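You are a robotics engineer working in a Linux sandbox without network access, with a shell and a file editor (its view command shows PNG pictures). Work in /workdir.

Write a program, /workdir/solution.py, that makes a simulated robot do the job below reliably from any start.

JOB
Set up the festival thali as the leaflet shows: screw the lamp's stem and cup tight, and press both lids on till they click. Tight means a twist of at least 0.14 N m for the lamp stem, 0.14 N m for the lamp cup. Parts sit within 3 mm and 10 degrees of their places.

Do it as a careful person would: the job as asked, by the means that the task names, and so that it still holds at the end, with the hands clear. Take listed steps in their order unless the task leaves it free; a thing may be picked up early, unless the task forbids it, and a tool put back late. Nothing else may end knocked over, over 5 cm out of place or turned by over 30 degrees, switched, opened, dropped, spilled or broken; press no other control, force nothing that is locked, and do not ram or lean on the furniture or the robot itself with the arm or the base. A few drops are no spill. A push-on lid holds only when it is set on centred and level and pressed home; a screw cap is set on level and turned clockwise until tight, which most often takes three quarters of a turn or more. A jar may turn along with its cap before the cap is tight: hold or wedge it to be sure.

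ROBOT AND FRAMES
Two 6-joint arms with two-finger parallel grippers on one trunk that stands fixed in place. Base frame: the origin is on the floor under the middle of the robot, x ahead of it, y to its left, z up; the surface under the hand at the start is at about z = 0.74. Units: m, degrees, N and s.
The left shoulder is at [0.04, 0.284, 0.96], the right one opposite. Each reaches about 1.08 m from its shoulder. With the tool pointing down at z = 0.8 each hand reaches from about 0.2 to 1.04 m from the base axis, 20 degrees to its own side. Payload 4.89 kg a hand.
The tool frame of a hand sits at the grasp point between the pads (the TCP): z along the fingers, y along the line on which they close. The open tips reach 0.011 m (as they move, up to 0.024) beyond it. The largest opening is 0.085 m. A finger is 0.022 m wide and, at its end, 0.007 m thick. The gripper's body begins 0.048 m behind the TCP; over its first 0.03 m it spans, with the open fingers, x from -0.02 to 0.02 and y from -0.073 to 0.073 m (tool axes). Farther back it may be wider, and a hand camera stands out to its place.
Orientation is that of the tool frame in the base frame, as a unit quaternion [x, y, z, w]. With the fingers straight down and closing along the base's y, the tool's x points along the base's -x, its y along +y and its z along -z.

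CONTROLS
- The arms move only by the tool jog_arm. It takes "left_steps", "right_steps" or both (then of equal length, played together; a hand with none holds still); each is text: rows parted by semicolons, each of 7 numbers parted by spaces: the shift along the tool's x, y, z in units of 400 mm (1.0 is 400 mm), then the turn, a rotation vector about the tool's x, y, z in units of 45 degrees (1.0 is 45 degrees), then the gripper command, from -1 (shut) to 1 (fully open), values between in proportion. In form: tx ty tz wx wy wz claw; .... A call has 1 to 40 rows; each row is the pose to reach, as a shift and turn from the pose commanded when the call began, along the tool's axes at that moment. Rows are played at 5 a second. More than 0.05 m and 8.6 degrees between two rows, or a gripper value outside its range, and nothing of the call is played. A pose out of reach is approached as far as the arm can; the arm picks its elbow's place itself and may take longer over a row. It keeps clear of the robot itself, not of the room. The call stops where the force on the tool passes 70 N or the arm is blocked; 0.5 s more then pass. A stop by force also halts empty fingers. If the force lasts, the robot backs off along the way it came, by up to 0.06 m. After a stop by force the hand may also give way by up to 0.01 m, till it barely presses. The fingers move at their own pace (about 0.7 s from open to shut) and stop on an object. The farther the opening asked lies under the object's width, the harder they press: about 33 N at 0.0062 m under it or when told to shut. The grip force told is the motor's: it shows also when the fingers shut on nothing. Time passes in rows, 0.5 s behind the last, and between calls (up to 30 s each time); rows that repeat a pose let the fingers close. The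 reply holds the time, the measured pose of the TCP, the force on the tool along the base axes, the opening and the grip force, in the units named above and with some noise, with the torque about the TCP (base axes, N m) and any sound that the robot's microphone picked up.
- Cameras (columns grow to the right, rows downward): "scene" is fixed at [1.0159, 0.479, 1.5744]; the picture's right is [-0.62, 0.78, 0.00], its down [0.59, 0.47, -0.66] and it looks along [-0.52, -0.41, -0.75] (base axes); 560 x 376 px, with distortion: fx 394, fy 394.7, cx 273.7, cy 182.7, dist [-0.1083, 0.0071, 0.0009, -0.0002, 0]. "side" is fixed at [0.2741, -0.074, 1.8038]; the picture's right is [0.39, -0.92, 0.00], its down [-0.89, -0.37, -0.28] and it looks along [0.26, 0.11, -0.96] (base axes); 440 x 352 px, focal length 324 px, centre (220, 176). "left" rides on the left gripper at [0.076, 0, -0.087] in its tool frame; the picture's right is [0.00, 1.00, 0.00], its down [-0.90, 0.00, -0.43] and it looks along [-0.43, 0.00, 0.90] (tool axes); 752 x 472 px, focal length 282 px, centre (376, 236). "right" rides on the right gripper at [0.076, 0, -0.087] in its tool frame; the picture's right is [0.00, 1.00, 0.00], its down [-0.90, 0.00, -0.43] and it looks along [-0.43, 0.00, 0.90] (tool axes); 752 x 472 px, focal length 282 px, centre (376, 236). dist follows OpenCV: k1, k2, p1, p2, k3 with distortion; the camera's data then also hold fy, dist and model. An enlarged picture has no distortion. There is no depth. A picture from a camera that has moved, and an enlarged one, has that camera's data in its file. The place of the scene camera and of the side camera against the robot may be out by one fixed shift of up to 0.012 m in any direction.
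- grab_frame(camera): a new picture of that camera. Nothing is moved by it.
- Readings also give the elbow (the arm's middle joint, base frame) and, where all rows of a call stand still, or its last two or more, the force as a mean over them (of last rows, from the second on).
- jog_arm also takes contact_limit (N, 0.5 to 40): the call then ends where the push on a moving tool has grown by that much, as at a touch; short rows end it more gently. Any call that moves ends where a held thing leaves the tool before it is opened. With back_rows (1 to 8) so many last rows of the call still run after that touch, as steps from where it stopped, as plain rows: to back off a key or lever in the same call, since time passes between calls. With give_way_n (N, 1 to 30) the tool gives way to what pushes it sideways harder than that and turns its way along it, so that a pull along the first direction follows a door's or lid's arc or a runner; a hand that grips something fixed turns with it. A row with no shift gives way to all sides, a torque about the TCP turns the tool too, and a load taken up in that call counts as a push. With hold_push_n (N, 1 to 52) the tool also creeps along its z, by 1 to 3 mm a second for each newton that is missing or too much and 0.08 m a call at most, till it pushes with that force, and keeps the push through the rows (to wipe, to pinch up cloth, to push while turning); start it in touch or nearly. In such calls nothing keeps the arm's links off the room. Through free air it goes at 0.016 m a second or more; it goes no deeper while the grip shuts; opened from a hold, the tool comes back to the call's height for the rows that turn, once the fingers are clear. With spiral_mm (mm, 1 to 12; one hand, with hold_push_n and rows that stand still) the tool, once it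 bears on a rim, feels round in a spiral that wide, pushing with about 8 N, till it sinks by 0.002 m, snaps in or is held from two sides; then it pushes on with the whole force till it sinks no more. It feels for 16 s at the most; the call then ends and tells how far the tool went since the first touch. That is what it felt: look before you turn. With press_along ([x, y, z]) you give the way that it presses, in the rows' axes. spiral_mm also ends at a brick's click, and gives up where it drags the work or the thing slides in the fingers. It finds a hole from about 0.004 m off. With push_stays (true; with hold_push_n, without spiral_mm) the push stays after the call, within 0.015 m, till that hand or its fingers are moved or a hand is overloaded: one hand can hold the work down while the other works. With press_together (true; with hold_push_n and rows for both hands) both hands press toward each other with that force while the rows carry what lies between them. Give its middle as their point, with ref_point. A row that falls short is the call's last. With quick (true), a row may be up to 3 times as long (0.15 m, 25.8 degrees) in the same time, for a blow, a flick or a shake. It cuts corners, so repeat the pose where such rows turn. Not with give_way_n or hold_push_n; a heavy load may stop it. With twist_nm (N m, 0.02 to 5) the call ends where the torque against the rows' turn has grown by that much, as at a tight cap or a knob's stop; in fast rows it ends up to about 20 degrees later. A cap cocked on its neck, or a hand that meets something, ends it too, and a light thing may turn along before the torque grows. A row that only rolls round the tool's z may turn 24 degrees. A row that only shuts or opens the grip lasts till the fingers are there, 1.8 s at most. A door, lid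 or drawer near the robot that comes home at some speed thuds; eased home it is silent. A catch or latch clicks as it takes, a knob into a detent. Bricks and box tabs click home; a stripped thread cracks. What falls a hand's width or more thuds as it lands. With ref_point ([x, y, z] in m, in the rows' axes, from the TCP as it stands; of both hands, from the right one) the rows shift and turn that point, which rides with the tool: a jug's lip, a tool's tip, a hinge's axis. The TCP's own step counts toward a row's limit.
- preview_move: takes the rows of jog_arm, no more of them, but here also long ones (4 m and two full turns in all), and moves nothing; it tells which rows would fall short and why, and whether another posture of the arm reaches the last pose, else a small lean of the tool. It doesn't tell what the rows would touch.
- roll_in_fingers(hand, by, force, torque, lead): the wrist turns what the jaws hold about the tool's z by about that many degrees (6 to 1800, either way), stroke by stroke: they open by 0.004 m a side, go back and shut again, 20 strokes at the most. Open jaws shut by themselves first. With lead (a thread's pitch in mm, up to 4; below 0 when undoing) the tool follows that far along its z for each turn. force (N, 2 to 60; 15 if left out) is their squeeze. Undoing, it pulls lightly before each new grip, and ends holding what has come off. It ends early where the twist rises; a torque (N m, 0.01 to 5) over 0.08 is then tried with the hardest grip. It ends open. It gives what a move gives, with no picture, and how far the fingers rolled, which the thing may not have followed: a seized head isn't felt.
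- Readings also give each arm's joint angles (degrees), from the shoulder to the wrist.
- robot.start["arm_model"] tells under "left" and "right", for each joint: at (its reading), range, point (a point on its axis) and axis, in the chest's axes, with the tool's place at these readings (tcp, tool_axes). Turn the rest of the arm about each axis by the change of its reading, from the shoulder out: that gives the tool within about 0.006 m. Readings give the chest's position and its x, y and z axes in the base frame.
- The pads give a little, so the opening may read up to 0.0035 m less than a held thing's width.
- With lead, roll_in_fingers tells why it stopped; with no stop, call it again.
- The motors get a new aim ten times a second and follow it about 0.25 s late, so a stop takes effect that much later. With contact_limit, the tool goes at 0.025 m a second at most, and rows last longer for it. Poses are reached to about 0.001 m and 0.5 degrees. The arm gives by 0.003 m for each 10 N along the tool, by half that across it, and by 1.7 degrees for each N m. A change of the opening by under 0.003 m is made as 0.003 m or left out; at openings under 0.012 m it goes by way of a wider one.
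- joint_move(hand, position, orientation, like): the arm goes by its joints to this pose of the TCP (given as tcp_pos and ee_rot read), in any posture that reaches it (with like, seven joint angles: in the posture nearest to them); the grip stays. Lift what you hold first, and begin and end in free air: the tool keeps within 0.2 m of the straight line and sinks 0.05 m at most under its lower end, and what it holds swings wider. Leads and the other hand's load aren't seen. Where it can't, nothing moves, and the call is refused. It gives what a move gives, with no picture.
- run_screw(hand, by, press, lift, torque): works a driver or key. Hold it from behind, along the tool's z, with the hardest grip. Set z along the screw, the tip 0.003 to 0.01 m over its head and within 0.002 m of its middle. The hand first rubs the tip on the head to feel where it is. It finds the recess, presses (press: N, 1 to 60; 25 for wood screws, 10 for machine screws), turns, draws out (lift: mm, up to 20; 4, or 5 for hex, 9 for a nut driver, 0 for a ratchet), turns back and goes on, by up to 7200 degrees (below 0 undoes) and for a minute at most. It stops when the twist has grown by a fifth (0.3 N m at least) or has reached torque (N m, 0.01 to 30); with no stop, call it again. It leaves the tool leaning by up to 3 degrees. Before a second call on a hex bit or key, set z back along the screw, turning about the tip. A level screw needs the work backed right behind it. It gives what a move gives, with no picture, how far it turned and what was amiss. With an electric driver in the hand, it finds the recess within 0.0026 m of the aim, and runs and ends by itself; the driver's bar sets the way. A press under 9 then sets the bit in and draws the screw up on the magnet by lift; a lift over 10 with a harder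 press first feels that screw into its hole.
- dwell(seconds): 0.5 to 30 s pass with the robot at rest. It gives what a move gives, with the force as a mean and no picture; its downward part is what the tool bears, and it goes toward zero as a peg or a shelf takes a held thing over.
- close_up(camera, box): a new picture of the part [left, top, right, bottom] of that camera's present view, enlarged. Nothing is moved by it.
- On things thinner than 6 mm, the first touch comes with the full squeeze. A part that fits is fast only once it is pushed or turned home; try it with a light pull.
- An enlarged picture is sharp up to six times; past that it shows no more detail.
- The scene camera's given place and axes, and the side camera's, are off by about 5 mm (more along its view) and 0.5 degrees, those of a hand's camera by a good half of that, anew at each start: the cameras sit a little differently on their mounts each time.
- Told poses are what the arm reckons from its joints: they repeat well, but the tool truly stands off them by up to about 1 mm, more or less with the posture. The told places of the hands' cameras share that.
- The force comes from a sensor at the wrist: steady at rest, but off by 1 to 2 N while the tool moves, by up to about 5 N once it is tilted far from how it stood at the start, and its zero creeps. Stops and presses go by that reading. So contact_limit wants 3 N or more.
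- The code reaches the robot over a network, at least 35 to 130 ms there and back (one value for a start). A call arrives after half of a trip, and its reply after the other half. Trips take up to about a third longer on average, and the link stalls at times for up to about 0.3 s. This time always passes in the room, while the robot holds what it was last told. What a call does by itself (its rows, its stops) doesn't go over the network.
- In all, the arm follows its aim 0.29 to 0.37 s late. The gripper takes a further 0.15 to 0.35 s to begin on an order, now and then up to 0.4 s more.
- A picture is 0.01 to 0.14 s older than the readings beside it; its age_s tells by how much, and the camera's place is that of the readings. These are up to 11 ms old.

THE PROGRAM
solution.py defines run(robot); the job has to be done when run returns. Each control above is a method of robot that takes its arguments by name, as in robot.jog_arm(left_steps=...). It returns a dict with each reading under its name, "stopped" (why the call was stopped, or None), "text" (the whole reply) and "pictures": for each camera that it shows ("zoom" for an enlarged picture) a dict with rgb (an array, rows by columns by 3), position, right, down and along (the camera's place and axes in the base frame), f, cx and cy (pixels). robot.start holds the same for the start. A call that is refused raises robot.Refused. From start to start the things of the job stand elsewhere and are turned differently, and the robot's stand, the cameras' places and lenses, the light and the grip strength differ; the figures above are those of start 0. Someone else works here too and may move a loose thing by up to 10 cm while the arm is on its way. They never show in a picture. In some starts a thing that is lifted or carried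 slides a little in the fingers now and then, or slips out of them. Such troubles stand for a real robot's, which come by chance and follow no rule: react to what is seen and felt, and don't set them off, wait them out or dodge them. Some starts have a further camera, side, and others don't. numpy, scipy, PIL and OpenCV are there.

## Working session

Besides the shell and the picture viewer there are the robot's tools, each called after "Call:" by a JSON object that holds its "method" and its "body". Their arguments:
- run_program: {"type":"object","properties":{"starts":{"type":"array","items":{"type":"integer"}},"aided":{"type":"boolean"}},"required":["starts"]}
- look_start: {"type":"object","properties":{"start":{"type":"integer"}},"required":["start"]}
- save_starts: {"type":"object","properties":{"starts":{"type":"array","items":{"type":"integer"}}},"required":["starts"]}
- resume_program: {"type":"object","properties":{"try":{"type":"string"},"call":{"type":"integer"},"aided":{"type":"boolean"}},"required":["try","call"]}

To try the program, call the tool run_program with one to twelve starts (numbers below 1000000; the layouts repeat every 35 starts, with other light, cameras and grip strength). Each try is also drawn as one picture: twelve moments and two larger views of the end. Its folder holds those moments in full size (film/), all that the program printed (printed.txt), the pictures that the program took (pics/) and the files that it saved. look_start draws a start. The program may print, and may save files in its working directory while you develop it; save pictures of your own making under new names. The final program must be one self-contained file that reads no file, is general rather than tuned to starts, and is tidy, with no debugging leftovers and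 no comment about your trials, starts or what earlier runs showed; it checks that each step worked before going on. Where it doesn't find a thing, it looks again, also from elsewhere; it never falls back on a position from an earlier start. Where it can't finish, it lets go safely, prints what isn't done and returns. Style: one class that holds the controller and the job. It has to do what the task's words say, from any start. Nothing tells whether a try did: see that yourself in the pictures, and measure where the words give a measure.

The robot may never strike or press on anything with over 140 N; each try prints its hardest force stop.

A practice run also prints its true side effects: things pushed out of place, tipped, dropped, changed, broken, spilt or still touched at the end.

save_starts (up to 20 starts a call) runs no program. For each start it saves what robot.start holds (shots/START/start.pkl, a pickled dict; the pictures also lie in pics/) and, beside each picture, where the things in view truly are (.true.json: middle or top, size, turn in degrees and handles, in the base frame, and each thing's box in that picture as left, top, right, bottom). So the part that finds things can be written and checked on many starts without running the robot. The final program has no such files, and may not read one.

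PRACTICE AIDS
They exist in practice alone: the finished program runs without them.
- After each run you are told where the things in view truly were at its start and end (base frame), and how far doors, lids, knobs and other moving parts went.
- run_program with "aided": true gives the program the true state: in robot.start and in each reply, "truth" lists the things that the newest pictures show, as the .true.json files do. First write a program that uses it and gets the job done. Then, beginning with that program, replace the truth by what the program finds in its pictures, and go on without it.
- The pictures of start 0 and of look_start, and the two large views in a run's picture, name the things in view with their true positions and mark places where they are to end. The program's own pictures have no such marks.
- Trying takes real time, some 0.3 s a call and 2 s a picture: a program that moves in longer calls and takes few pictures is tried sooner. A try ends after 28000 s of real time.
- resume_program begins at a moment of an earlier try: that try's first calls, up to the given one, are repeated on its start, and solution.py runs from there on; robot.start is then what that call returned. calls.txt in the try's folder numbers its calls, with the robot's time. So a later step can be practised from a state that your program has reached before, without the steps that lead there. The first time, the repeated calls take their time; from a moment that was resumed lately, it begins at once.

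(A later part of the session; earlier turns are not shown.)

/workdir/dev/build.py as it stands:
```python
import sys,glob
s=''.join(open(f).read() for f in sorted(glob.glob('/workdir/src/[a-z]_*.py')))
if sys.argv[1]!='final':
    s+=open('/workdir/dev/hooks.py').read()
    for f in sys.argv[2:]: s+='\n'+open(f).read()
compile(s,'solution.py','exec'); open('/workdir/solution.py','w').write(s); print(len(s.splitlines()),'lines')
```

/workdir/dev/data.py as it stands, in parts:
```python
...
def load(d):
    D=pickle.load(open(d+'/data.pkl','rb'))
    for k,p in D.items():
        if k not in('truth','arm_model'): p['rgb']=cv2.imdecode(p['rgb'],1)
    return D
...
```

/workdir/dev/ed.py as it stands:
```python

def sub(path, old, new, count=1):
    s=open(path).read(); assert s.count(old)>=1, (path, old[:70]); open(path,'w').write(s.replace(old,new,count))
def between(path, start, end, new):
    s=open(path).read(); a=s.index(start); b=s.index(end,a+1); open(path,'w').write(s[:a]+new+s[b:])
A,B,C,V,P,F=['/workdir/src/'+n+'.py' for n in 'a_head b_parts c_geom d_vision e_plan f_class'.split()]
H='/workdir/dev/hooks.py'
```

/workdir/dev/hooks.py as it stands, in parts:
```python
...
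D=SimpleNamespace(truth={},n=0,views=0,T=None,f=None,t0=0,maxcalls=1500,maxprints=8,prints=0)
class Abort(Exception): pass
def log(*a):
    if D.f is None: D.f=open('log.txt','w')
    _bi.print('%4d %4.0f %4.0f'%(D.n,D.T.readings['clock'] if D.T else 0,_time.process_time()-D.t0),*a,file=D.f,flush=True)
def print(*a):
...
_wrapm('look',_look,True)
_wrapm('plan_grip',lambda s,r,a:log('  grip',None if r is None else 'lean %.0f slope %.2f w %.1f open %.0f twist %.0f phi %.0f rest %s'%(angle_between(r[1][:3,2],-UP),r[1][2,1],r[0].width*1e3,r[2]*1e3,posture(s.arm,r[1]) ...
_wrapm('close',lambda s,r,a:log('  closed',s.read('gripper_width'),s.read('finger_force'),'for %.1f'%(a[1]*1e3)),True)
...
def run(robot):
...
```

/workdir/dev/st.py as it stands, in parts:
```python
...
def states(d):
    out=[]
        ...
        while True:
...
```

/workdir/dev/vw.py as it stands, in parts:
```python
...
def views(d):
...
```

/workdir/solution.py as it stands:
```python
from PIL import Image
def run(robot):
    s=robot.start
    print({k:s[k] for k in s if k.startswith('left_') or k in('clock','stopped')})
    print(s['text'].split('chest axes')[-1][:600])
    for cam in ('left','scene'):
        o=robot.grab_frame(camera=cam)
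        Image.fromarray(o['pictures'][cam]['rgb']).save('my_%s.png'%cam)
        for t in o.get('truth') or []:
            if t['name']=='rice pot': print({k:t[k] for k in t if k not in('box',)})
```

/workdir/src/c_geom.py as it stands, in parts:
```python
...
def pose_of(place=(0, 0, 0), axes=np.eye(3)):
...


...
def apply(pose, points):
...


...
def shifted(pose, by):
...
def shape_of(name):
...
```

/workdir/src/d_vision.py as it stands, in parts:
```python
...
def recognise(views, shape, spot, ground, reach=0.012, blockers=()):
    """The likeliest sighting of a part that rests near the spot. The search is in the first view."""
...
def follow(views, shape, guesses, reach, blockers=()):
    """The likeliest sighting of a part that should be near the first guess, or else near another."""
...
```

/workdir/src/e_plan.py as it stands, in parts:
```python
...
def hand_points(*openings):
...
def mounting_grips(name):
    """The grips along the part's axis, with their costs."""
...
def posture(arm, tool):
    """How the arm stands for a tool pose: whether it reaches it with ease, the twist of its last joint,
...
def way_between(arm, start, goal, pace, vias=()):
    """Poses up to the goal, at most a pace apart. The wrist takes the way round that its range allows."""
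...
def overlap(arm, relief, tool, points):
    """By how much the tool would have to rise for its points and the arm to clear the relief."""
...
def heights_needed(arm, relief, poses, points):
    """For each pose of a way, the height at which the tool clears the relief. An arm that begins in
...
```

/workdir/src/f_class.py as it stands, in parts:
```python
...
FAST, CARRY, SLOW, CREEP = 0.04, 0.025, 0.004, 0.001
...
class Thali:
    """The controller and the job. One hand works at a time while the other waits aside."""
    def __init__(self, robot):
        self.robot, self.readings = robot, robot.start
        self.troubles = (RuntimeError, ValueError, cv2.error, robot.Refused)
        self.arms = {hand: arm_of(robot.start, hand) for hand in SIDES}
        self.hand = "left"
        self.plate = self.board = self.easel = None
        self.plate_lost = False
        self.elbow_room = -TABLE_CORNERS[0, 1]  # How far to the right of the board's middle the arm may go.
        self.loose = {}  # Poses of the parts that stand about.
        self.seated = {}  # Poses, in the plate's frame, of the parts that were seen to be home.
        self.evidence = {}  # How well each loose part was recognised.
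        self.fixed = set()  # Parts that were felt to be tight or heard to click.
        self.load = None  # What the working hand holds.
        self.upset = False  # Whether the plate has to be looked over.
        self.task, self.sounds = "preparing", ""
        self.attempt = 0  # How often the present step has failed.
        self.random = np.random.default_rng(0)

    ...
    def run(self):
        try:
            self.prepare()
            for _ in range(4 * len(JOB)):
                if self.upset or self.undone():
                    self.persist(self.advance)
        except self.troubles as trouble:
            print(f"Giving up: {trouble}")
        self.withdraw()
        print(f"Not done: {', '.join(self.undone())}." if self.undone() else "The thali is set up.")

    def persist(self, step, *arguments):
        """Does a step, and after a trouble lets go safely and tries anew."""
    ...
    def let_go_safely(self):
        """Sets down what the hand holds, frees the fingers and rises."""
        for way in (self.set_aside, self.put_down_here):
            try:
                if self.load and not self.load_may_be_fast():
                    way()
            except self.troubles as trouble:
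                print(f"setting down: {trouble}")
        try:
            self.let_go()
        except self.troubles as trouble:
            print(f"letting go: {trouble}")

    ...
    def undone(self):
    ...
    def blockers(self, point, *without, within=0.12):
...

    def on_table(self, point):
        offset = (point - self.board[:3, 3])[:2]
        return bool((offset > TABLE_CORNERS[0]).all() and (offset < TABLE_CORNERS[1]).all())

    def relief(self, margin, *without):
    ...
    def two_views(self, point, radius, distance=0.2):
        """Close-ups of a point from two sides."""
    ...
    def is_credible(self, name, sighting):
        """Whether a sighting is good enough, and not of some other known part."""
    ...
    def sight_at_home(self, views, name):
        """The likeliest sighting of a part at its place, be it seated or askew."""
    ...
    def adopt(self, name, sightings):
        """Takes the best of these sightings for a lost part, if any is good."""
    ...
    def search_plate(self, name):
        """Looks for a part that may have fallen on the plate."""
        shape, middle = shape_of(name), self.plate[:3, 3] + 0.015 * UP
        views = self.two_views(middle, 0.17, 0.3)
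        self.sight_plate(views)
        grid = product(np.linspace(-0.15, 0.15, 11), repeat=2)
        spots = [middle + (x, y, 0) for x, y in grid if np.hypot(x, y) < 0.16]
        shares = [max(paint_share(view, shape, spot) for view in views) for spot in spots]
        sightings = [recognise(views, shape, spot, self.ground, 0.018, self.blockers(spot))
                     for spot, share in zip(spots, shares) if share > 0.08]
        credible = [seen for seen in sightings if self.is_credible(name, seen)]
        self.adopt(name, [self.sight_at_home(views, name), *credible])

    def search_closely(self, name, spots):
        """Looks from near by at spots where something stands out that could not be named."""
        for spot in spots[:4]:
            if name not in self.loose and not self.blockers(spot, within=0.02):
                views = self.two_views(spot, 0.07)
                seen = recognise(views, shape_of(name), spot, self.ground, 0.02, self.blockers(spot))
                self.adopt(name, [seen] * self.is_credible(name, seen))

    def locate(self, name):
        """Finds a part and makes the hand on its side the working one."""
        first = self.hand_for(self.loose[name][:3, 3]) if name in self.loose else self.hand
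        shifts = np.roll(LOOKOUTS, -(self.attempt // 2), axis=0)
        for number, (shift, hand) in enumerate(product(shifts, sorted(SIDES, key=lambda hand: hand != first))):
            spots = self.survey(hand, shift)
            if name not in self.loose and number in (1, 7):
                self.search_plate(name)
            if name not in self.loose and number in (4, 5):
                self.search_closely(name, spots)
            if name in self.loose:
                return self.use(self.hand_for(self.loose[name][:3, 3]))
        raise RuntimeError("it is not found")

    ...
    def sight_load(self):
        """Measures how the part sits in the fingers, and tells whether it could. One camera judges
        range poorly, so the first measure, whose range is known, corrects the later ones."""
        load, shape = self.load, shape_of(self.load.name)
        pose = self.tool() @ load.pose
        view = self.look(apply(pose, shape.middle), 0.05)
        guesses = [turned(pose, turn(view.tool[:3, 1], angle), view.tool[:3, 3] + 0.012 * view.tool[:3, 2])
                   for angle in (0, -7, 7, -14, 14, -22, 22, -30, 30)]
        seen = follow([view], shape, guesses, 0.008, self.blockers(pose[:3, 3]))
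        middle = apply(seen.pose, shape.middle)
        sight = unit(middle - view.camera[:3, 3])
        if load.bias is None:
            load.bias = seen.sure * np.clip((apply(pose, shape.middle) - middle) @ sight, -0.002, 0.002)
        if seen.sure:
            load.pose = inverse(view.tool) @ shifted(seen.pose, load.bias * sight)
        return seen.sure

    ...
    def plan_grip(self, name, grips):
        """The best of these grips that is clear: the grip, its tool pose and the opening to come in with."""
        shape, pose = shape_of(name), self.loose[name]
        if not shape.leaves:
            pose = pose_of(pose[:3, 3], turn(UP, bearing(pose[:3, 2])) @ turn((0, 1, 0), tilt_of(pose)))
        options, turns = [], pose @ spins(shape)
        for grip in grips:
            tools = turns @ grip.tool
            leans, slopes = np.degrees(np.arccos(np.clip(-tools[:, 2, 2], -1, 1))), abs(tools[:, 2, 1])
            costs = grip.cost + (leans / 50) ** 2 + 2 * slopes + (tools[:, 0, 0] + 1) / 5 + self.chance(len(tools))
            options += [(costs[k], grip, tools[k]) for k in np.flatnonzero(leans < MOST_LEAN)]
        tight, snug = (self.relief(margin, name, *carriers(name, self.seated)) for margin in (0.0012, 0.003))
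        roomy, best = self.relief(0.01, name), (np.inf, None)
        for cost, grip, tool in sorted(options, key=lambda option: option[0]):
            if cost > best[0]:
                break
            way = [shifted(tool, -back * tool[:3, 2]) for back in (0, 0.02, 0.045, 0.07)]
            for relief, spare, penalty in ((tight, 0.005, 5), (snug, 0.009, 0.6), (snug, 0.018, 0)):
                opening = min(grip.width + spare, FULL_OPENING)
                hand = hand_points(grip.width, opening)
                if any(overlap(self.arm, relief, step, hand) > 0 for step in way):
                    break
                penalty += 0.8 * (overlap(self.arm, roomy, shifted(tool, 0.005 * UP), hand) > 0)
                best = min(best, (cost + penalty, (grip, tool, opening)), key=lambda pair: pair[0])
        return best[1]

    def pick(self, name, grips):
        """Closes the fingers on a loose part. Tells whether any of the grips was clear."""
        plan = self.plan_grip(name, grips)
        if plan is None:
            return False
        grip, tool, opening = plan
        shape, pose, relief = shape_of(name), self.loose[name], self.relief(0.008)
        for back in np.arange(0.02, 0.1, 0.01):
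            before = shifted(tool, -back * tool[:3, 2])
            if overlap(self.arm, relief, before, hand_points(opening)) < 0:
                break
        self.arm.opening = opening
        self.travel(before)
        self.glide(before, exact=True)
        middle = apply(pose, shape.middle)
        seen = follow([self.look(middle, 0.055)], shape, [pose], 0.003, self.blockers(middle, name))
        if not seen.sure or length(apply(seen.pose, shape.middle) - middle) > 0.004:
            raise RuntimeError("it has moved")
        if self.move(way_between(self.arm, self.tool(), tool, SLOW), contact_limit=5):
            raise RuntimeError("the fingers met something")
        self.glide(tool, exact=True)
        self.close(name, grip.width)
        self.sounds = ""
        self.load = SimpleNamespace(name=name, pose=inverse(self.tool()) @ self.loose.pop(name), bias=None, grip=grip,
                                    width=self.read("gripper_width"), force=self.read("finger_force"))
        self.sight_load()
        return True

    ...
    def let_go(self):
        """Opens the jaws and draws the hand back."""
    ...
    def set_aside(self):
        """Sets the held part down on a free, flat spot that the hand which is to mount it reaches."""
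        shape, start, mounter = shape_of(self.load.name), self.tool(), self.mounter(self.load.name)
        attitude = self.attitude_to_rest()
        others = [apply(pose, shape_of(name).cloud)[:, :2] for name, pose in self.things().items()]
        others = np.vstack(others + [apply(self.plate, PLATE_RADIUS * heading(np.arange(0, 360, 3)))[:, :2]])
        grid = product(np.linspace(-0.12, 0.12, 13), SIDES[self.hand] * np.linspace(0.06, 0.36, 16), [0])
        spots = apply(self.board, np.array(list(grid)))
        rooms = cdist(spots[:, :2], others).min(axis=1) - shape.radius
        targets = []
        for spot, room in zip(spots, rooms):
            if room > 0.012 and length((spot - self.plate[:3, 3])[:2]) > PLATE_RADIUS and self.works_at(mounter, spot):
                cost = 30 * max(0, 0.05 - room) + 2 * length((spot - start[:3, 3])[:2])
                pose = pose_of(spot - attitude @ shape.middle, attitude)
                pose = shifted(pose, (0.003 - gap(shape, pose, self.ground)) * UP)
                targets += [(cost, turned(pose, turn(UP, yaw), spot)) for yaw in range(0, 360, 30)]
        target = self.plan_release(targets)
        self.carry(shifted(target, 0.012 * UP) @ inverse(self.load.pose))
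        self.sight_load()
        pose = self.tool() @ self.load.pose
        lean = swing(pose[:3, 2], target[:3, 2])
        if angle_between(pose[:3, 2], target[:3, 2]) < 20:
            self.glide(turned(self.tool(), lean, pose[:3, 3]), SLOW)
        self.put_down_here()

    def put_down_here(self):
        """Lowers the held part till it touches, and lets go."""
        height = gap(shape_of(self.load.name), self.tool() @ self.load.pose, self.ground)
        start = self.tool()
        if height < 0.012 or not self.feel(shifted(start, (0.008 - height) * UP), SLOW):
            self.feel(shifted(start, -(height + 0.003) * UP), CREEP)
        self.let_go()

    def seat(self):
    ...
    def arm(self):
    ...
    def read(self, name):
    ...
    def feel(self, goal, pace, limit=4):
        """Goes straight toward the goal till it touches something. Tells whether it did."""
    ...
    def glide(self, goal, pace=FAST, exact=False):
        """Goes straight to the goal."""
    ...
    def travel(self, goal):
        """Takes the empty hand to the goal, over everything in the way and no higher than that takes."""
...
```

```bash
cd /workdir && cat > /tmp/nw.py <<'EOF'
import sys,pickle,numpy as np,glob
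from types import SimpleNamespace
np.set_printoptions(precision=3,suppress=True,linewidth=200)
src=''.join(open(f).read() for f in sorted(glob.glob('/workdir/src/[a-z]_*.py')))
exec(src)
def state(run,call):
    T=Thali(SimpleNamespace(start=pickle.load(open('/workdir/shots/0/start.pkl','rb')),Refused=KeyError))
    with open('/workdir/runs/%s/states.pkl'%run,'rb') as f:
        while True:
            try: n,s=pickle.load(f)
            except EOFError: break
            if n<=call: vars(T).update(s)
    V=[]
    with open('/workdir/runs/%s/views.pkl'%run,'rb') as f:
        while True:
            try: v=pickle.load(f)
            except EOFError: break
            if v['call']<=call: V.append(v)
    T.tool=lambda: V[-1]['tool']; T.read=lambda n: 0.085
    return T
if __name__=='__main__':
    T=state('030_start122',305)
    grip,tool,opening=T.plan_grip('rice pot',mounting_grips('rice pot'))
    print(tool,opening); relief=T.relief(0.008)
    for back in np.arange(0.02,0.1,0.01):
        before=shifted(tool,-back*tool[:3,2]); o=overlap(T.arm,relief,before,hand_points(opening)); print(back,o,posture(T.arm,before).easy)
        if o<0: break
    start=T.tool(); print(start, posture(T.arm,start).twist)
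    poses=[start,*way_between(T.arm,start,before,0.015)]
    print(np.array([*heights_needed(T.arm,T.relief(0.018),poses,hand_points(0.085,opening))]))
    print([posture(T.arm,p).easy for p in poses]); print(T.easel)
EOF
python3 /tmp/nw.py
```

```text
[[-0.922 -0.247 -0.297  0.855]
 [-0.259  0.966  0.     0.363]
 [ 0.287  0.077 -0.955  0.778]
 [ 0.     0.     0.     1.   ]] 0.04458496415818808
0.02 0.0336620065196479 True
0.03 0.0296540329746261 True
0.039999999999999994 0.031186072742897863 True
0.049999999999999996 0.027178039593231396 True
0.06 0.02871007936150316 True
0.06999999999999999 0.024702105816481468 True
0.07999999999999999 0.026234085980108346 True
0.09 inf False
[[-0.638 -0.768  0.05   0.848]
 [-0.766  0.64   0.063  0.362]
 [-0.08   0.002 -0.997  0.863]
 [ 0.     0.     0.     1.   ]] -45.57612365447055
[0.821 0.826 0.834 0.842 0.849 0.856 0.863 0.898   inf]
[np.True_, np.True_, np.True_, np.True_, np.True_, np.True_, np.True_, np.True_, False]
[[ 1.     0.015  0.     0.997]
 [-0.015  1.     0.     0.132]
 [ 0.     0.     1.     0.74 ]
 [ 0.     0.     0.     1.   ]]
```

```bash
cd /workdir && sed -n '155,196p' src/d_vision.py && cat > /tmp/x2.py <<'EOF'
RESUME=('030_start139',363)
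def main(T):
    T.hand='left'; T.arm.opening=0.0482
    T.loose['rice pot']=pose_of((0.621,0.228,0.770)); T.evidence['rice pot']=CERTAIN
    T.task='rice pot'
    try: T.locate('rice pot')
    except TypeError as e: print(e)
    print('rice pot' in T.loose)
EOF
python3 dev/build.py dev /tmp/x2.py
```

```text
def edge_equations(view, pose, edges, spread):
    """Edge points in the base frame, how their offsets change as they move, the offsets and weights."""
    points, tangents, weights = edges
    pixels, across = pixels_and_normals(view, pose, points, tangents)
    offsets, trust = match_edges(view, pixels, across, spread / view.grain)
    world = apply(pose, points)
    local = apply(inverse(view.camera), world)
    inward = -np.sum(across * local[:, :2], axis=1) / local[:, 2]
    slopes = np.column_stack([across, inward]) * view.f / local[:, 2:] @ view.camera[:3, :3].T
    return world, slopes * view.grain, offsets * view.grain, weights * trust


ANY_WAY, ON_THE_LEVEL, UNTILTED, UNTURNED = (0, 1, 2, 3, 4, 5), (0, 1, 5), (0, 1, 2, 5), (0, 1, 2)


def refine(views, shape, pose, spreads, free=ANY_WAY, blockers=(), ground=None):
    """Draws the shape's edges onto those of the pictures.

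    The spreads say how far to look in each round. Of the shifts along and the turns about x, y
    and z, only the free ones change. Where the ground is given, the shape rests on it.
    """
    free, scale = list(free), np.array([1, 1, 1, 40, 40, 40])
    for spread in spreads:
        edges = [model_edges(view, shape, pose, blockers) for view in views]
        for _ in range(3):
            middle = apply(pose, shape.middle)
            matrix, vector = np.eye(6) * 0.02, np.zeros(6)
            for view, seen in zip(views, edges):
                if len(seen[0]):
                    world, slopes, offsets, weights = edge_equations(view, pose, seen, spread)
                    rows = np.hstack([slopes, np.cross(world - middle, slopes)]) * scale
                    matrix += rows.T @ (rows * weights[:, None])
                    vector += rows.T @ (offsets * weights)
            if ground:
                matrix[2, 2] += 1.0
                vector[2] -= gap(shape, pose, ground)
            step = np.zeros(6)
            step[free] = np.linalg.solve(matrix[np.ix_(free, free)], vector[free]) * scale[free]
            pose = shifted(turned(pose, Rotation.from_rotvec(step[3:]).as_matrix(), middle), step[:3])
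    return pose


2022 lines
```

Call:
{"method": "resume_program", "body": {"try": "029_start139", "call": 336, "aided": true}}

```text
start 139: the program ran to its end; ended at 745 s after 55 calls; force stops 0; side effects: none; picture: runs/032_start139/film.png
truly, at the start (base frame, m): tea light middle [0.559, -0.076, 0.757], turned -96.0 degrees; powder pot middle [0.401, -0.25, 0.761], turned -104.0 degrees; rice pot middle [0.68, 0.356, 0.765], turned 171.0 degrees; copper urn middle [0.657, -0.151, 0.778], turned 43.0 degrees; leaf crown middle [0.484, 0.581, 0.762], turned 34.0 degrees; model coconut middle [0.557, -0.211, 0.775], turned -87.0 degrees; hand bell middle [0.491, -0.343, 0.753], turned -47.0 degrees; sweet bowl middle [0.637, 0.571, 0.751], turned 179.0 degrees; laddoo sweet middle [0.478, -0.19, 0.767], turned -52.0 degrees; lamp stem middle [0.571, 0.299, 0.764], turned 1.0 degrees; lamp cup middle [0.731, 0.44, 0.758], turned 51.0 degrees; powder pot lid middle [0.405, 0.438, 0.759], turned -148.0 degrees; rice pot lid middle [0.641, -0.274, 0.762], turned 168.0 degrees; thali plate middle [0.585, 0.12, 0.757], turned -90.0 degrees; green project board middle [0.575, 0.12, 0.744], turned -90.0 degrees; thali leaflet middle [0.879, 0.068, 0.873], turned -97.0 degrees
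truly, at the end (base frame, m): tea light middle [0.559, -0.076, 0.757], turned -96.0 degrees; powder pot middle [0.401, -0.25, 0.761], turned -104.0 degrees; rice pot middle [0.621, 0.228, 0.775], turned 159.0 degrees; copper urn middle [0.657, -0.151, 0.778], turned 43.0 degrees; leaf crown middle [0.484, 0.581, 0.762], turned 34.0 degrees; model coconut middle [0.557, -0.211, 0.775], turned -87.0 degrees; hand bell middle [0.491, -0.343, 0.753], turned -47.0 degrees; sweet bowl middle [0.628, 0.046, 0.765], turned 163.0 degrees; laddoo sweet middle [0.478, -0.19, 0.767], turned -52.0 degrees; lamp stem middle [0.499, 0.121, 0.784], turned -156.0 degrees; lamp cup middle [0.499, 0.121, 0.816], turned 51.0 degrees; powder pot lid middle [0.404, 0.438, 0.759], turned -148.0 degrees; rice pot lid middle [0.641, -0.274, 0.762], turned 168.0 degrees; green project board middle [0.575, 0.12, 0.744], turned -90.0 degrees; thali plate middle [0.585, 0.121, 0.757], turned -90.0 degrees
[418] can't multiply sequence by non-int of type 'numpy.bool'
[418] False
```

```bash
cd /workdir && grep -E "rice pot|survey|search|plate" runs/032_start139/log.txt | cut -c1-170 | head -70
```

```text
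 363  652    0 survey left left
 369  655    1 survey left right
 373  661    2     rec rice pot v7 e0.28 p-1.41 ev-0.89 UNSURE 6 [ 486.1 -319.6  760.7] tilt 98 err [-134.9 -547.6  -14.3] true tilt 7
 374  661    3     rec rice pot v8 e0.32 p-1.23 ev-0.76 UNSURE 6 [554.3 -31.  773.5] tilt 58 err [ -66.7 -259.    -1.5] true tilt 7
 380  661    8     rec rice pot v14 e0.11 p0.23 ev-0.69 UNSURE 6 [ 827.6 -584.   764.7] tilt 56 err [ 206.6 -812.   -10.3] true tilt 7
 381  661    8     rec rice pot v15 e0.19 p-1.89 ev-1.27 UNSURE 6 [ 399.7 -114.7  765.5] tilt 93 err [-221.3 -342.7   -9.5] true tilt 7
 382  661    9 search_plate right rice pot
 386  677   10     plate [584.6 121.1 754.3] yaw 0.17 tilt 0.00 s0.64
 386  677   11     rec rice pot v18 e0.15 p-1.24 ev-1.16 UNSURE 6 [453.6  73.6 780. ] tilt 91 err [-167.4 -154.4    5. ] true tilt 7
 386  677   11     rec rice pot v18 e0.14 p-1.47 ev-1.28 UNSURE 6 [447.1  98.9 782.2] tilt 115 err [-173.9 -129.1    7.2] true tilt 7
 386  677   12     rec rice pot v18 e0.15 p-1.45 ev-1.15 UNSURE 6 [452.9 149.9 780. ] tilt 94 err [-168.1  -78.1    5. ] true tilt 7
 386  677   12     rec rice pot v18 e0.12 p-1.26 ev-1.18 UNSURE 6 [460.3  51.9 780.3] tilt 93 err [-160.7 -176.1    5.3] true tilt 7
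 386  677   13     rec rice pot v18 e0.17 p-1.44 ev-1.05 UNSURE 6 [486.1  73.4 775.4] tilt 84 err [-134.9 -154.6    0.4] true tilt 7
 386  677   13     rec rice pot v18 e0.15 p-1.75 ev-1.01 UNSURE 6 [485.2 101.1 775.9] tilt 83 err [-135.8 -126.9    0.9] true tilt 7
 386  677   13     rec rice pot v18 e0.13 p-1.56 ev-0.65 UNSURE 6 [486.7 135.6 775.2] tilt 85 err [-134.3  -92.4    0.2] true tilt 7
 386  677   14     rec rice pot v18 e0.25 p-1.67 ev-0.61 UNSURE 6 [481.4 146.4 775.7] tilt 103 err [-139.6  -81.6    0.7] true tilt 7
 386  677   14     rec rice pot v18 e0.17 p-1.75 ev-0.79 UNSURE 6 [484.8 150.5 776.2] tilt 111 err [-136.2  -77.5    1.2] true tilt 7
 386  677   15     rec rice pot v18 e0.16 p-1.60 ev-1.21 UNSURE 6 [483.2 178.  778.5] tilt 63 err [-137.8  -50.     3.5] true tilt 7
 386  677   15     rec rice pot v18 e0.16 p-1.63 ev-1.26 UNSURE 6 [519.1  13.8 777.9] tilt 105 err [-101.9 -214.2    2.9] true tilt 7
 386  677   16     rec rice pot v18 e0.11 p-1.47 ev-1.24 UNSURE 6 [507.   26.8 777.7] tilt 83 err [-114.  -201.2    2.7] true tilt 7
 386  677   16     rec rice pot v18 e0.29 p-1.89 ev-1.36 UNSURE 6 [496.   73.3 775.8] tilt 154 err [-125.  -154.7    0.8] true tilt 7
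 386  677   17     rec rice pot v18 e0.33 p-1.62 ev-0.57 UNSURE 6 [482.3 111.7 776.6] tilt 112 err [-138.7 -116.3    1.6] true tilt 7
 386  677   17     rec rice pot v18 e0.07 p-1.75 ev-0.82 UNSURE 6 [488.8 142.7 776.2] tilt 110 err [-132.2  -85.3    1.2] true tilt 7
 386  677   18     rec rice pot v18 e0.19 p-1.74 ev-0.80 UNSURE 6 [495.8 147.  779.2] tilt 46 err [-125.2  -81.     4.2] true tilt 7
 386  677   18     rec rice pot v18 e0.13 p-1.79 ev-0.92 UNSURE 6 [491.1 152.2 776.4] tilt 115 err [-129.9  -75.8    1.4] true tilt 7
 386  677   18     rec rice pot v18 e0.12 p-1.74 ev-1.29 UNSURE 6 [496.9 182.  775.7] tilt 101 err [-124.1  -46.     0.7] true tilt 7
 386  677   19     rec rice pot v18 e0.00 p-1.86 ev-0.95 UNSURE 6 [475.9 267.8 774.1] tilt 57 err [-145.1   39.8   -0.9] true tilt 7
 386  677   19     rec rice pot v18 e0.16 p-1.56 ev-1.29 UNSURE 6 [509.7  22.3 778.6] tilt 65 err [-111.3 -205.7    3.6] true tilt 7
 386  677   20     rec rice pot v18 e0.34 p-1.89 ev-1.36 UNSURE 6 [540.2  43.7 774. ] tilt 161 err [ -80.8 -184.3   -1. ] true tilt 7
 386  677   20     rec rice pot v18 e0.19 p-1.82 ev-1.34 UNSURE 4 [539.8  43.2 769.8] tilt 0 err [ -81.2 -184.8   -5.2] true tilt 7
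 386  677   21     rec rice pot v18 e0.28 p-1.46 ev-0.85 UNSURE 6 [508.3 112.2 777.5] tilt 28 err [-112.7 -115.8    2.5] true tilt 7
 386  677   21     rec rice pot v18 e0.17 p-1.53 ev-0.66 UNSURE 4 [503.7 107.  770.3] tilt 0 err [-117.3 -121.    -4.7] true tilt 7
 386  677   22     rec rice pot v18 e0.13 p-1.65 ev-0.73 UNSURE 6 [503.3 135.6 774.3] tilt 92 err [-117.7  -92.4   -0.7] true tilt 7
 386  677   22     rec rice pot v18 e0.25 p-1.71 ev-1.29 UNSURE 6 [537.9 186.7 778.8] tilt 59 err [-83.1 -41.3   3.8] true tilt 7
 386  677   23     rec rice pot v18 e0.33 p-1.82 ev-1.10 UNSURE 6 [538.6 192.5 776. ] tilt 106 err [-82.4 -35.5   1. ] true tilt 7
 386  677   23     rec rice pot v18 e0.15 p-1.53 ev-1.32 UNSURE 6 [524.1 209.3 778.3] tilt 69 err [-96.9 -18.7   3.3] true tilt 7
 386  677   23     rec rice pot v18 e0.14 p-1.84 ev-1.15 UNSURE 6 [541.7 -35.6 770.1] tilt 86 err [ -79.3 -263.6   -4.9] true tilt 7
 386  677   24     rec rice pot v18 e0.16 p-1.51 ev-1.26 UNSURE 6 [536.    8.7 778.8] tilt 94 err [ -85.  -219.3    3.8] true tilt 7
 386  677   24     rec rice pot v18 e0.34 p-1.89 ev-1.37 UNSURE 6 [539.7  44.4 773. ] tilt 170 err [ -81.3 -183.6   -2. ] true tilt 7
 386  677   25     rec rice pot v18 e0.26 p-1.73 ev-1.10 UNSURE 4 [541.8  45.6 769.9] tilt 0 err [ -79.2 -182.4   -5.1] true tilt 7
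 386  677   25     rec rice pot v18 e0.11 p0.08 ev-0.66 UNSURE 6 [578.6 102.2 776.3] tilt 109 err [ -42.4 -125.8    1.3] true tilt 7
 386  677   26     rec rice pot v18 e0.13 p0.48 ev-0.49 UNSURE 6 [569.9 116.2 776.2] tilt 109 err [ -51.1 -111.8    1.2] true tilt 7
 386  677   26     rec rice pot v18 e0.10 p0.20 ev-0.67 UNSURE 6 [569.5 126.6 778.2] tilt 68 err [ -51.5 -101.4    3.2] true tilt 7
 386  677   27     rec rice pot v18 e0.26 p-1.86 ev-1.50 UNSURE 6 [543.1 181.7 776.3] tilt 144 err [-77.9 -46.3   1.3] true tilt 7
 386  677   27     rec rice pot v18 e0.34 p-1.79 ev-1.07 UNSURE 6 [536.6 192.  775.6] tilt 109 err [-84.4 -36.    0.6] true tilt 7
 386  677   27     rec rice pot v18 e0.13 p-1.62 ev-1.39 UNSURE 6 [532.6 214.1 778.1] tilt 69 err [-88.4 -13.9   3.1] true tilt 7
 386  677   28     rec rice pot v18 e0.15 p-1.53 ev-1.34 UNSURE 6 [542.6 239.7 779.6] tilt 55 err [-78.4  11.7   4.6] true tilt 7
 386  677   28     rec rice pot v18 e0.17 p-1.79 ev-1.23 UNSURE 6 [558.4 -32.5 769.4] tilt 92 err [ -62.6 -260.5   -5.6] true tilt 7
 386  677   29     rec rice pot v18 e0.16 p-1.77 ev-1.30 UNSURE 6 [593.3  17.6 778.1] tilt 68 err [ -27.7 -210.4    3.1] true tilt 7
 386  677   29     rec rice pot v18 e0.06 p-0.37 ev-1.04 UNSURE 4 [609.7  45.3 770.2] tilt 0 err [ -11.3 -182.7   -4.8] true tilt 7
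 386  677   30     rec rice pot v18 e0.16 p-1.36 ev-1.14 UNSURE 6 [584.3  81.  775.1] tilt 96 err [ -36.7 -147.     0.1] true tilt 7
 386  677   30     rec rice pot v18 e0.11 p0.54 ev-0.49 UNSURE 6 [571.8 109.7 775.8] tilt 103 err [ -49.2 -118.3    0.8] true tilt 7
 386  677   31     rec rice pot v18 e0.11 p0.46 ev-0.57 UNSURE 6 [576.7 125.  779.3] tilt 58 err [ -44.3 -103.     4.3] true tilt 7
 386  677   31     rec rice pot v18 e0.11 p0.44 ev-0.54 UNSURE 6 [588.6 124.7 775.5] tilt 84 err [ -32.4 -103.3    0.5] true tilt 7
 386  677   32     rec rice pot v18 e0.14 p-0.89 ev-1.06 UNSURE 6 [591.4 151.  775. ] tilt 95 err [-29.6 -77.    0. ] true tilt 7
 386  677   32     rec rice pot v18 e0.13 p-0.48 ev-0.97 UNSURE 6 [609.  225.  775.4] tilt 96 err [-12.   -3.    0.4] true tilt 7
 386  677   32     rec rice pot v18 e0.20 p-1.52 ev-1.17 UNSURE 6 [590.1 222.3 775.2] tilt 84 err [-30.9  -5.7   0.2] true tilt 7
 386  677   33     rec rice pot v18 e0.17 p-1.51 ev-1.25 UNSURE 6 [588.2 245.3 780.1] tilt 52 err [-32.8  17.3   5.1] true tilt 7
 386  677   33     rec rice pot v18 e0.20 p-1.85 ev-1.32 UNSURE 6 [598.3  -5.2 780.2] tilt 91 err [ -22.7 -233.2    5.2] true tilt 7
 386  677   34     rec rice pot v18 e0.09 p-1.02 ev-1.21 UNSURE 4 [617.9  20.4 770.5] tilt 0 err [  -3.1 -207.6   -4.5] true tilt 7
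 386  677   34     rec rice pot v18 e0.13 p-0.33 ev-0.82 UNSURE 4 [620.5  37.6 769.8] tilt 0 err [  -0.5 -190.4   -5.2] true tilt 7
 386  677   35     rec rice pot v18 e0.18 p-0.35 ev-0.71 UNSURE 4 [619.6  41.3 770.4] tilt 0 err [  -1.4 -186.7   -4.6] true tilt 7
 386  677   35     rec rice pot v18 e0.11 p-0.23 ev-0.79 UNSURE 6 [596.3 105.6 778. ] tilt 68 err [ -24.7 -122.4    3. ] true tilt 7
 386  677   36     rec rice pot v18 e0.08 p0.38 ev-0.60 UNSURE 6 [589.8 113.7 777.8] tilt 71 err [ -31.2 -114.3    2.8] true tilt 7
 386  677   36     rec rice pot v18 e0.11 p0.07 ev-0.72 UNSURE 6 [592.8 130.9 776.8] tilt 78 err [-28.2 -97.1   1.8] true tilt 7
 386  677   37     rec rice pot v18 e0.25 p-1.64 ev-1.26 UNSURE 6 [621.1 180.9 778.9] tilt 50 err [  0.1 -47.1   3.9] true tilt 7
 386  677   37     rec rice pot v18 e0.48 p0.35 ev0.24 UNSURE 6 [620.6 227.7 774.8] tilt 7 err [-0.4 -0.3 -0.2] true tilt 7
 386  677   37     rec rice pot v18 e0.48 p0.32 ev0.23 UNSURE 6 [620.6 227.8 774.8] tilt 7 err [-0.4 -0.2 -0.2] true tilt 7
 386  677   38     rec rice pot v18 e0.23 p0.36 ev-0.41 UNSURE 6 [622.  233.6 773.9] tilt 10 err [ 1.   5.6 -1.1] true tilt 7
 386  677   38     rec rice pot v18 e0.10 p-0.72 ev-1.04 UNSURE 4 [631.1  27.  770.3] tilt 0 err [  10.1 -201.    -4.7] true tilt 7
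```

```bash
cd /workdir && cp -r src dev/src_v1 && cat > /tmp/e1.py <<'EOF'
import sys; sys.path.insert(0,'/workdir/dev')
from ed import *
sub(F,"""        self.troubles = (RuntimeError, ValueError, cv2.error, robot.Refused)
""","")
sub(F,"except self.troubles as trouble","except Exception as trouble",99)
sub(F,"for way in (self.set_aside, self.put_down_here):","for way in (self.take_back, self.take_back, self.put_down_here):")
sub(F,'''    def put_down_here(self):
        """Lowers the held part till it touches, and lets go."""
        height = gap(shape_of(self.load.name), self.tool() @ self.load.pose, self.ground)
        start = self.tool()
        if height < 0.012 or not self.feel(shifted(start, (0.008 - height) * UP), SLOW):
            self.feel(shifted(start, -(height + 0.003) * UP), CREEP)
        self.let_go()
''','''    def take_back(self):
        """Lifts the held part, measures it anew, as it may have slid in the fingers, and sets it aside."""
        self.glide(shifted(self.tool(), 0.015 * UP), SLOW)
        self.sight_load()
        self.set_aside()

    def put_down_here(self):
        """Lowers the held part till it touches, and lets go."""
        name, start = self.load.name, self.tool()
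        height = gap(shape_of(name), start @ self.load.pose, self.ground)
        if height < 0.012 or not self.feel(shifted(start, (0.008 - height) * UP), SLOW):
            self.feel(shifted(start, -(height + 0.003) * UP), CREEP)
        self.let_go()
        self.loose[name] = self.grounded(name, self.loose[name])
''')
sub(F,'''            pose = self.tool() @ load.pose
            self.loose[load.name] = shifted(pose, -gap(shape_of(load.name), pose, self.ground) * UP)
''','''            self.loose[load.name] = self.grounded(load.name, self.tool() @ load.pose)
''')
sub(F,'''    def on_table(self, point):''','''    def grounded(self, name, pose):
        return shifted(pose, -gap(shape_of(name), pose, self.ground) * UP)

    def on_table(self, point):''')
sub(F,'''                pose = pose_of(spot - attitude @ shape.middle, attitude)
                pose = shifted(pose, (0.003 - gap(shape, pose, self.ground)) * UP)
''','''                pose = self.grounded(self.load.name, pose_of(spot - attitude @ shape.middle, attitude))
                pose = shifted(pose, 0.003 * UP)
''')
sub(F,'''        seen = follow([view], shape, guesses, 0.008, self.blockers(pose[:3, 3]))
''','''        seen = follow([view], shape, [*guesses, shifted(pose, -0.012 * UP)], 0.008, self.blockers(pose[:3, 3]))
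''')
between(F,'''        credible = [seen for seen in sightings if self.is_credible(name, seen)]''','''    def locate(self, name):''','''        credible = [seen for seen in sightings if self.is_credible(name, seen)]
        self.adopt(name, [self.sight_at_home(views, name), *credible])
        sightings.sort(key=lambda seen: -seen.evidence)
        self.search_closely(name, [apply(seen.pose, shape.middle) for seen in sightings[:2] if seen.evidence > -0.3])

    def search_closely(self, name, spots):
        """Looks from near by at spots where something shows that could not be named."""
        for spot in spots:
            if name not in self.loose and not self.blockers(spot, within=0.02):
                views = self.two_views(spot, 0.07)
                seen = recognise(views, shape_of(name), spot, self.ground, 0.02, self.blockers(spot))
                if self.is_credible(name, seen):
                    self.adopt(name, [seen])

''')
sub(F,"self.search_closely(name, spots)\n            if name in","self.search_closely(name, spots[:4])\n            if name in")
sub(F,'''"""The best of these grips that is clear: the grip, its tool pose and the opening to come in with."""''',
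      '''"""The best of these grips that is clear: the grip, its tool pose, and the pose and the opening to
        come in from."""''')
between(F,'''        roomy, best = self.relief(0.01, name), (np.inf, None)
        for cost, grip, tool in sorted(options''','''        self.arm.opening = opening
        self.travel(before)''','''        roomy, whole, best = self.relief(0.01, name), self.relief(0.008), (np.inf, None)
        for cost, grip, tool in sorted(options, key=lambda option: option[0]):
            if cost > best[0]:
                break
            way = [shifted(tool, -back * tool[:3, 2]) for back in (0, *np.arange(0.02, 0.095, 0.01))]
            for relief, spare, penalty in ((tight, 0.005, 5), (snug, 0.009, 0.6), (snug, 0.018, 0)):
                opening = min(grip.width + spare, FULL_OPENING)
                hand = hand_points(grip.width, opening)
                if any(overlap(self.arm, relief, step, hand) > 0 for step in way[:-2]):
                    break
                before = next((step for step in way[1:] if overlap(self.arm, whole, step, hand) < 0), None)
                if before is not None:
                    penalty += 0.8 * (overlap(self.arm, roomy, shifted(tool, 0.005 * UP), hand) > 0)
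                    best = min(best, (cost + penalty, (grip, tool, before, opening)), key=lambda pair: pair[0])
        return best[1]

    def pick(self, name, grips):
        """Closes the fingers on a loose part. Tells whether any of the grips was clear."""
        plan = self.plan_grip(name, grips)
        if plan is None:
            return False
        shape, pose = shape_of(name), self.loose[name]
        grip, tool, before, opening = plan
''')
sub(H,"class Abort(Exception)","class Abort(BaseException)")
sub(H,"r[2]*1e3,posture","r[3]*1e3,posture")
EOF
python3 /tmp/e1.py && python3 dev/build.py final && diff dev/src_v1/f_class.py src/f_class.py | grep -c '^[<>]'; awk 'length>120' src/f_class.py; sed -n '/def plan_grip/,/def close/p' src/f_class.py
```

```text
1939 lines
70
    def plan_grip(self, name, grips):
        """The best of these grips that is clear: the grip, its tool pose, and the pose and the opening to
        come in from."""
        shape, pose = shape_of(name), self.loose[name]
        if not shape.leaves:
            pose = pose_of(pose[:3, 3], turn(UP, bearing(pose[:3, 2])) @ turn((0, 1, 0), tilt_of(pose)))
        options, turns = [], pose @ spins(shape)
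        for grip in grips:
            tools = turns @ grip.tool
            leans, slopes = np.degrees(np.arccos(np.clip(-tools[:, 2, 2], -1, 1))), abs(tools[:, 2, 1])
            costs = grip.cost + (leans / 50) ** 2 + 2 * slopes + (tools[:, 0, 0] + 1) / 5 + self.chance(len(tools))
            options += [(costs[k], grip, tools[k]) for k in np.flatnonzero(leans < MOST_LEAN)]
        tight, snug = (self.relief(margin, name, *carriers(name, self.seated)) for margin in (0.0012, 0.003))
        roomy, whole, best = self.relief(0.01, name), self.relief(0.008), (np.inf, None)
        for cost, grip, tool in sorted(options, key=lambda option: option[0]):
            if cost > best[0]:
                break
            way = [shifted(tool, -back * tool[:3, 2]) for back in (0, *np.arange(0.02, 0.095, 0.01))]
            for relief, spare, penalty in ((tight, 0.005, 5), (snug, 0.009, 0.6), (snug, 0.018, 0)):
                opening = min(grip.width + spare, FULL_OPENING)
                hand = hand_points(grip.width, opening)
                if any(overlap(self.arm, relief, step, hand) > 0 for step in way[:-2]):
                    break
                before = next((step for step in way[1:] if overlap(self.arm, whole, step, hand) < 0), None)
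                if before is not None:
                    penalty += 0.8 * (overlap(self.arm, roomy, shifted(tool, 0.005 * UP), hand) > 0)
                    best = min(best, (cost + penalty, (grip, tool, before, opening)), key=lambda pair: pair[0])
        return best[1]

    def pick(self, name, grips):
        """Closes the fingers on a loose part. Tells whether any of the grips was clear."""
        plan = self.plan_grip(name, grips)
        if plan is None:
            return False
        shape, pose = shape_of(name), self.loose[name]
        grip, tool, before, opening = plan
        self.arm.opening = opening
        self.travel(before)
        self.glide(before, exact=True)
        middle = apply(pose, shape.middle)
        seen = follow([self.look(middle, 0.055)], shape, [pose], 0.003, self.blockers(middle, name))
        if not seen.sure or length(apply(seen.pose, shape.middle) - middle) > 0.004:
            raise RuntimeError("it has moved")
        if self.move(way_between(self.arm, self.tool(), tool, SLOW), contact_limit=5):
            raise RuntimeError("the fingers met something")
        self.glide(tool, exact=True)
        self.close(name, grip.width)
        self.sounds = ""
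        self.load = SimpleNamespace(name=name, pose=inverse(self.tool()) @ self.loose.pop(name), bias=None, grip=grip,
                                    width=self.read("gripper_width"), force=self.read("finger_force"))
        self.sight_load()
        return True

    def close(self, name, width):
```

```bash
cd /workdir && cat > /tmp/e2.py <<'EOF'
import sys; sys.path.insert(0,'/workdir/dev')
from ed import *
sub(F,'''                before = next((step for step in way[1:] if overlap(self.arm, whole, step, hand) < 0), None)
                if before is not None:
''','''                clear = [step for step in way[1:] if overlap(self.arm, whole, step, hand_points(opening)) < 0]
                if clear:
''')
sub(F,"(grip, tool, before, opening)), key","(grip, tool, clear[0], opening)), key")
EOF
python3 /tmp/e2.py; cat > /tmp/cmp.py <<'EOF'
import sys,pickle,numpy as np,glob,re,time
from types import SimpleNamespace
from multiprocessing import Pool
def load(d):
    g={}; exec(''.join(open(f).read() for f in sorted(glob.glob(d+'/[a-z]_*.py'))),g); return g
O,N=load('/workdir/dev/src_v1'),load('/workdir/src')
st=pickle.load(open('/workdir/shots/0/start.pkl','rb'))
def one(run):
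    out=[];S=[]
    with open(run+'/states.pkl','rb') as f:
        while True:
            try: S.append(pickle.load(f))
            except EOFError: break
    calls=[]; last=None
    for l in open(run+'/log.txt'):
        m=re.search(r'inspect \w+ (.*)',l)
        if m: last=m.group(1)
        if '  grip ' in l and (not calls or calls[-1][0]!=int(l.split()[0])): calls.append((int(l.split()[0]),last))
    for c,name in calls:
        s=[x for n,x in S if n==c]
        if not s: continue
        r=[]
        for g in (O,N):
            T=g['Thali'](SimpleNamespace(start=st,Refused=KeyError)); vars(T).update(s[0]); T.attempt=0
            if name not in T.loose: break
            t=time.process_time()
            p=T.plan_grip(name,g['mounting_grips'](name)); kind='m'
            if p is None: p=T.plan_grip(name,g['shifting_grips'](name)); kind='s'
            r.append((kind,p,time.process_time()-t))
        if len(r)<2: continue
        a,b=r
        same=a[0]==b[0] and (a[1] is None)==(b[1] is None) and (a[1] is None or np.allclose(a[1][1],b[1][1]) and a[1][-1]==b[1][-1])
        out.append((same,run[-12:],c,name,a[0],a[1] is None,b[0],b[1] is None,round(a[2],2),round(b[2],2)))
    return out
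if __name__=='__main__':
    R=sum(Pool(6).map(one,sorted(glob.glob('/workdir/runs/02[58]_*')+glob.glob('/workdir/runs/030_*'))),[])
    print(len(R),'plans; slowest',max(r[-1] for r in R))
    for r in R:
        if not r[0]: print(r)
EOF
nproc; time python3 /tmp/cmp.py
```

```text
2
382 plans; slowest 4.55
(False, '030_start122', 305, 'rice pot', 'm', False, 's', False, 0.36, 1.78)
real	3m32.797s
user	6m38.476s
sys	0m18.604s
```

```bash
cd /workdir && cat > /tmp/mg.py <<'EOF'
import glob,re,numpy as np,collections
# margin of 'sure' in the confirm step and in sight_load / pick
M=collections.defaultdict(list)
for f in sorted(glob.glob('/workdir/runs/02[058]_*/log.txt')):
    L=open(f).read().split('\n')
    for i,l in enumerate(L):
        if 'SEATED' in l:
            c=[re.search(r'(fol|rec) (.*) v\d+ e([\d.-]+) p([\d.-]+)',x) for x in L[i-2:i]]
            c=[m for m in c if m]
            if c: M['seated',c[0].group(2)].append(max(float(m.group(3))+.12*float(m.group(4)) for m in c))
        if ' held ' in l:
            m=re.search(r'fol (.*) v\d+ e([\d.-]+) p([\d.-]+)',L[i-1])
            if m: M['held',m.group(1)].append(float(m.group(2))+.12*float(m.group(3)))
for k in sorted(M): print(k,len(M[k]),np.sort(M[k])[:4].round(2),np.median(M[k]).round(2))
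EOF
python3 /tmp/mg.py
```

```text
('held', 'bell') 80 [0.77 0.78 0.79 0.79] 0.91
('held', 'bowl') 73 [0.88 0.9  0.9  0.91] 0.98
('held', 'coconut') 88 [0.82 0.83 0.85 0.85] 0.95
('held', 'crown') 84 [0.86 0.86 0.87 0.88] 0.95
('held', 'cup') 78 [0.83 0.85 0.86 0.86] 0.95
('held', 'laddoo') 70 [0.84 0.86 0.89 0.89] 1.01
('held', 'powder lid') 73 [0.68 0.76 0.76 0.77] 0.92
('held', 'powder pot') 68 [0.72 0.73 0.74 0.74] 0.83
('held', 'rice lid') 73 [0.74 0.75 0.76 0.77] 0.86
('held', 'rice pot') 75 [0.64 0.66 0.66 0.67] 0.78
('held', 'stem') 139 [0.56 0.72 0.78 0.78] 0.92
('held', 'tea light') 81 [0.81 0.82 0.82 0.82] 0.97
('held', 'urn') 70 [0.88 0.88 0.88 0.89] 0.93
('seated', 'bell') 35 [0.68 0.7  0.71 0.71] 0.75
('seated', 'bowl') 34 [0.77 0.78 0.78 0.79] 0.86
('seated', 'coconut') 33 [0.76 0.8  0.81 0.82] 0.87
('seated', 'crown') 36 [0.63 0.69 0.82 0.83] 0.86
('seated', 'cup') 34 [0.71 0.71 0.74 0.74] 0.81
('seated', 'laddoo') 36 [0.9  0.91 0.93 0.94] 0.98
('seated', 'powder lid') 34 [0.77 0.78 0.78 0.79] 0.83
('seated', 'powder pot') 35 [0.62 0.65 0.67 0.68] 0.72
('seated', 'rice lid') 34 [0.75 0.78 0.78 0.79] 0.81
('seated', 'rice pot') 34 [0.68 0.71 0.72 0.72] 0.75
('seated', 'stem') 34 [0.77 0.78 0.78 0.79] 0.86
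('seated', 'tea light') 35 [0.66 0.75 0.76 0.76] 0.86
('seated', 'urn') 34 [0.68 0.73 0.73 0.73] 0.8
```

```bash
cd /workdir && cat > /tmp/x3.py <<'EOF'
RESUME=('030_start139',387)
def main(T):
    T.hand='left'; T.task='rice pot'
    log('load',T.load.name,T.arm.opening)
    T.let_go_safely()
    T.persist(T.advance)
    print(T.undone())
EOF
python3 dev/build.py dev /tmp/x3.py
```

```text
2031 lines
```

Call:
{"method": "resume_program", "body": {"try": "029_start139", "call": 331, "aided": true}}

```text
start 139: the program ran to its end; ended at 757 s after 73 calls; force stops 0; side effects: none; picture: runs/033_start139/film.png
truly, at the start (base frame, m): tea light middle [0.559, -0.076, 0.757], turned -96.0 degrees; powder pot middle [0.401, -0.25, 0.761], turned -104.0 degrees; rice pot middle [0.68, 0.356, 0.765], turned 171.0 degrees; copper urn middle [0.657, -0.151, 0.778], turned 43.0 degrees; leaf crown middle [0.484, 0.581, 0.762], turned 34.0 degrees; model coconut middle [0.557, -0.211, 0.775], turned -87.0 degrees; hand bell middle [0.491, -0.343, 0.753], turned -47.0 degrees; sweet bowl middle [0.637, 0.571, 0.751], turned 179.0 degrees; laddoo sweet middle [0.478, -0.19, 0.767], turned -52.0 degrees; lamp stem middle [0.571, 0.299, 0.764], turned 1.0 degrees; lamp cup middle [0.731, 0.44, 0.758], turned 51.0 degrees; powder pot lid middle [0.405, 0.438, 0.759], turned -148.0 degrees; rice pot lid middle [0.641, -0.274, 0.762], turned 168.0 degrees; thali plate middle [0.585, 0.12, 0.757], turned -90.0 degrees; green project board middle [0.575, 0.12, 0.744], turned -90.0 degrees; thali leaflet middle [0.879, 0.068, 0.873], turned -97.0 degrees
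truly, at the end (base frame, m): tea light middle [0.559, -0.076, 0.757], turned -96.0 degrees; powder pot middle [0.401, -0.25, 0.761], turned -104.0 degrees; rice pot middle [0.542, 0.045, 0.77], turned 116.0 degrees; copper urn middle [0.657, -0.151, 0.778], turned 43.0 degrees; leaf crown middle [0.484, 0.581, 0.762], turned 34.0 degrees; model coconut middle [0.557, -0.211, 0.775], turned -87.0 degrees; hand bell middle [0.491, -0.343, 0.753], turned -47.0 degrees; sweet bowl middle [0.628, 0.045, 0.765], turned 163.0 degrees; laddoo sweet middle [0.478, -0.19, 0.767], turned -52.0 degrees; lamp stem middle [0.498, 0.12, 0.784], turned -156.0 degrees; lamp cup middle [0.498, 0.12, 0.816], turned 50.0 degrees; powder pot lid middle [0.404, 0.438, 0.759], turned -148.0 degrees; rice pot lid middle [0.641, -0.274, 0.762], turned 168.0 degrees; thali plate middle [0.584, 0.12, 0.757], turned -90.0 degrees; green project board middle [0.575, 0.12, 0.744], turned -90.0 degrees; thali leaflet middle [0.879, 0.068, 0.873], turned -97.0 degrees
[415] rice pot: it has moved
[460] ['powder pot', 'laddoo', 'rice lid', 'powder lid', 'bell', 'urn', 'tea light', 'crown', 'coconut']
```

```bash
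cd /workdir && cat > /tmp/x2.py <<'EOF'
RESUME=('030_start139',363)
def main(T):
    T.hand='left'; T.arm.opening=0.0482
    T.loose['rice pot']=pose_of((0.621,0.228,0.770)); T.evidence['rice pot']=CERTAIN
    T.persist(T.advance)
    print(T.undone())
EOF
python3 dev/build.py dev /tmp/x2.py
```

```text
2030 lines
```

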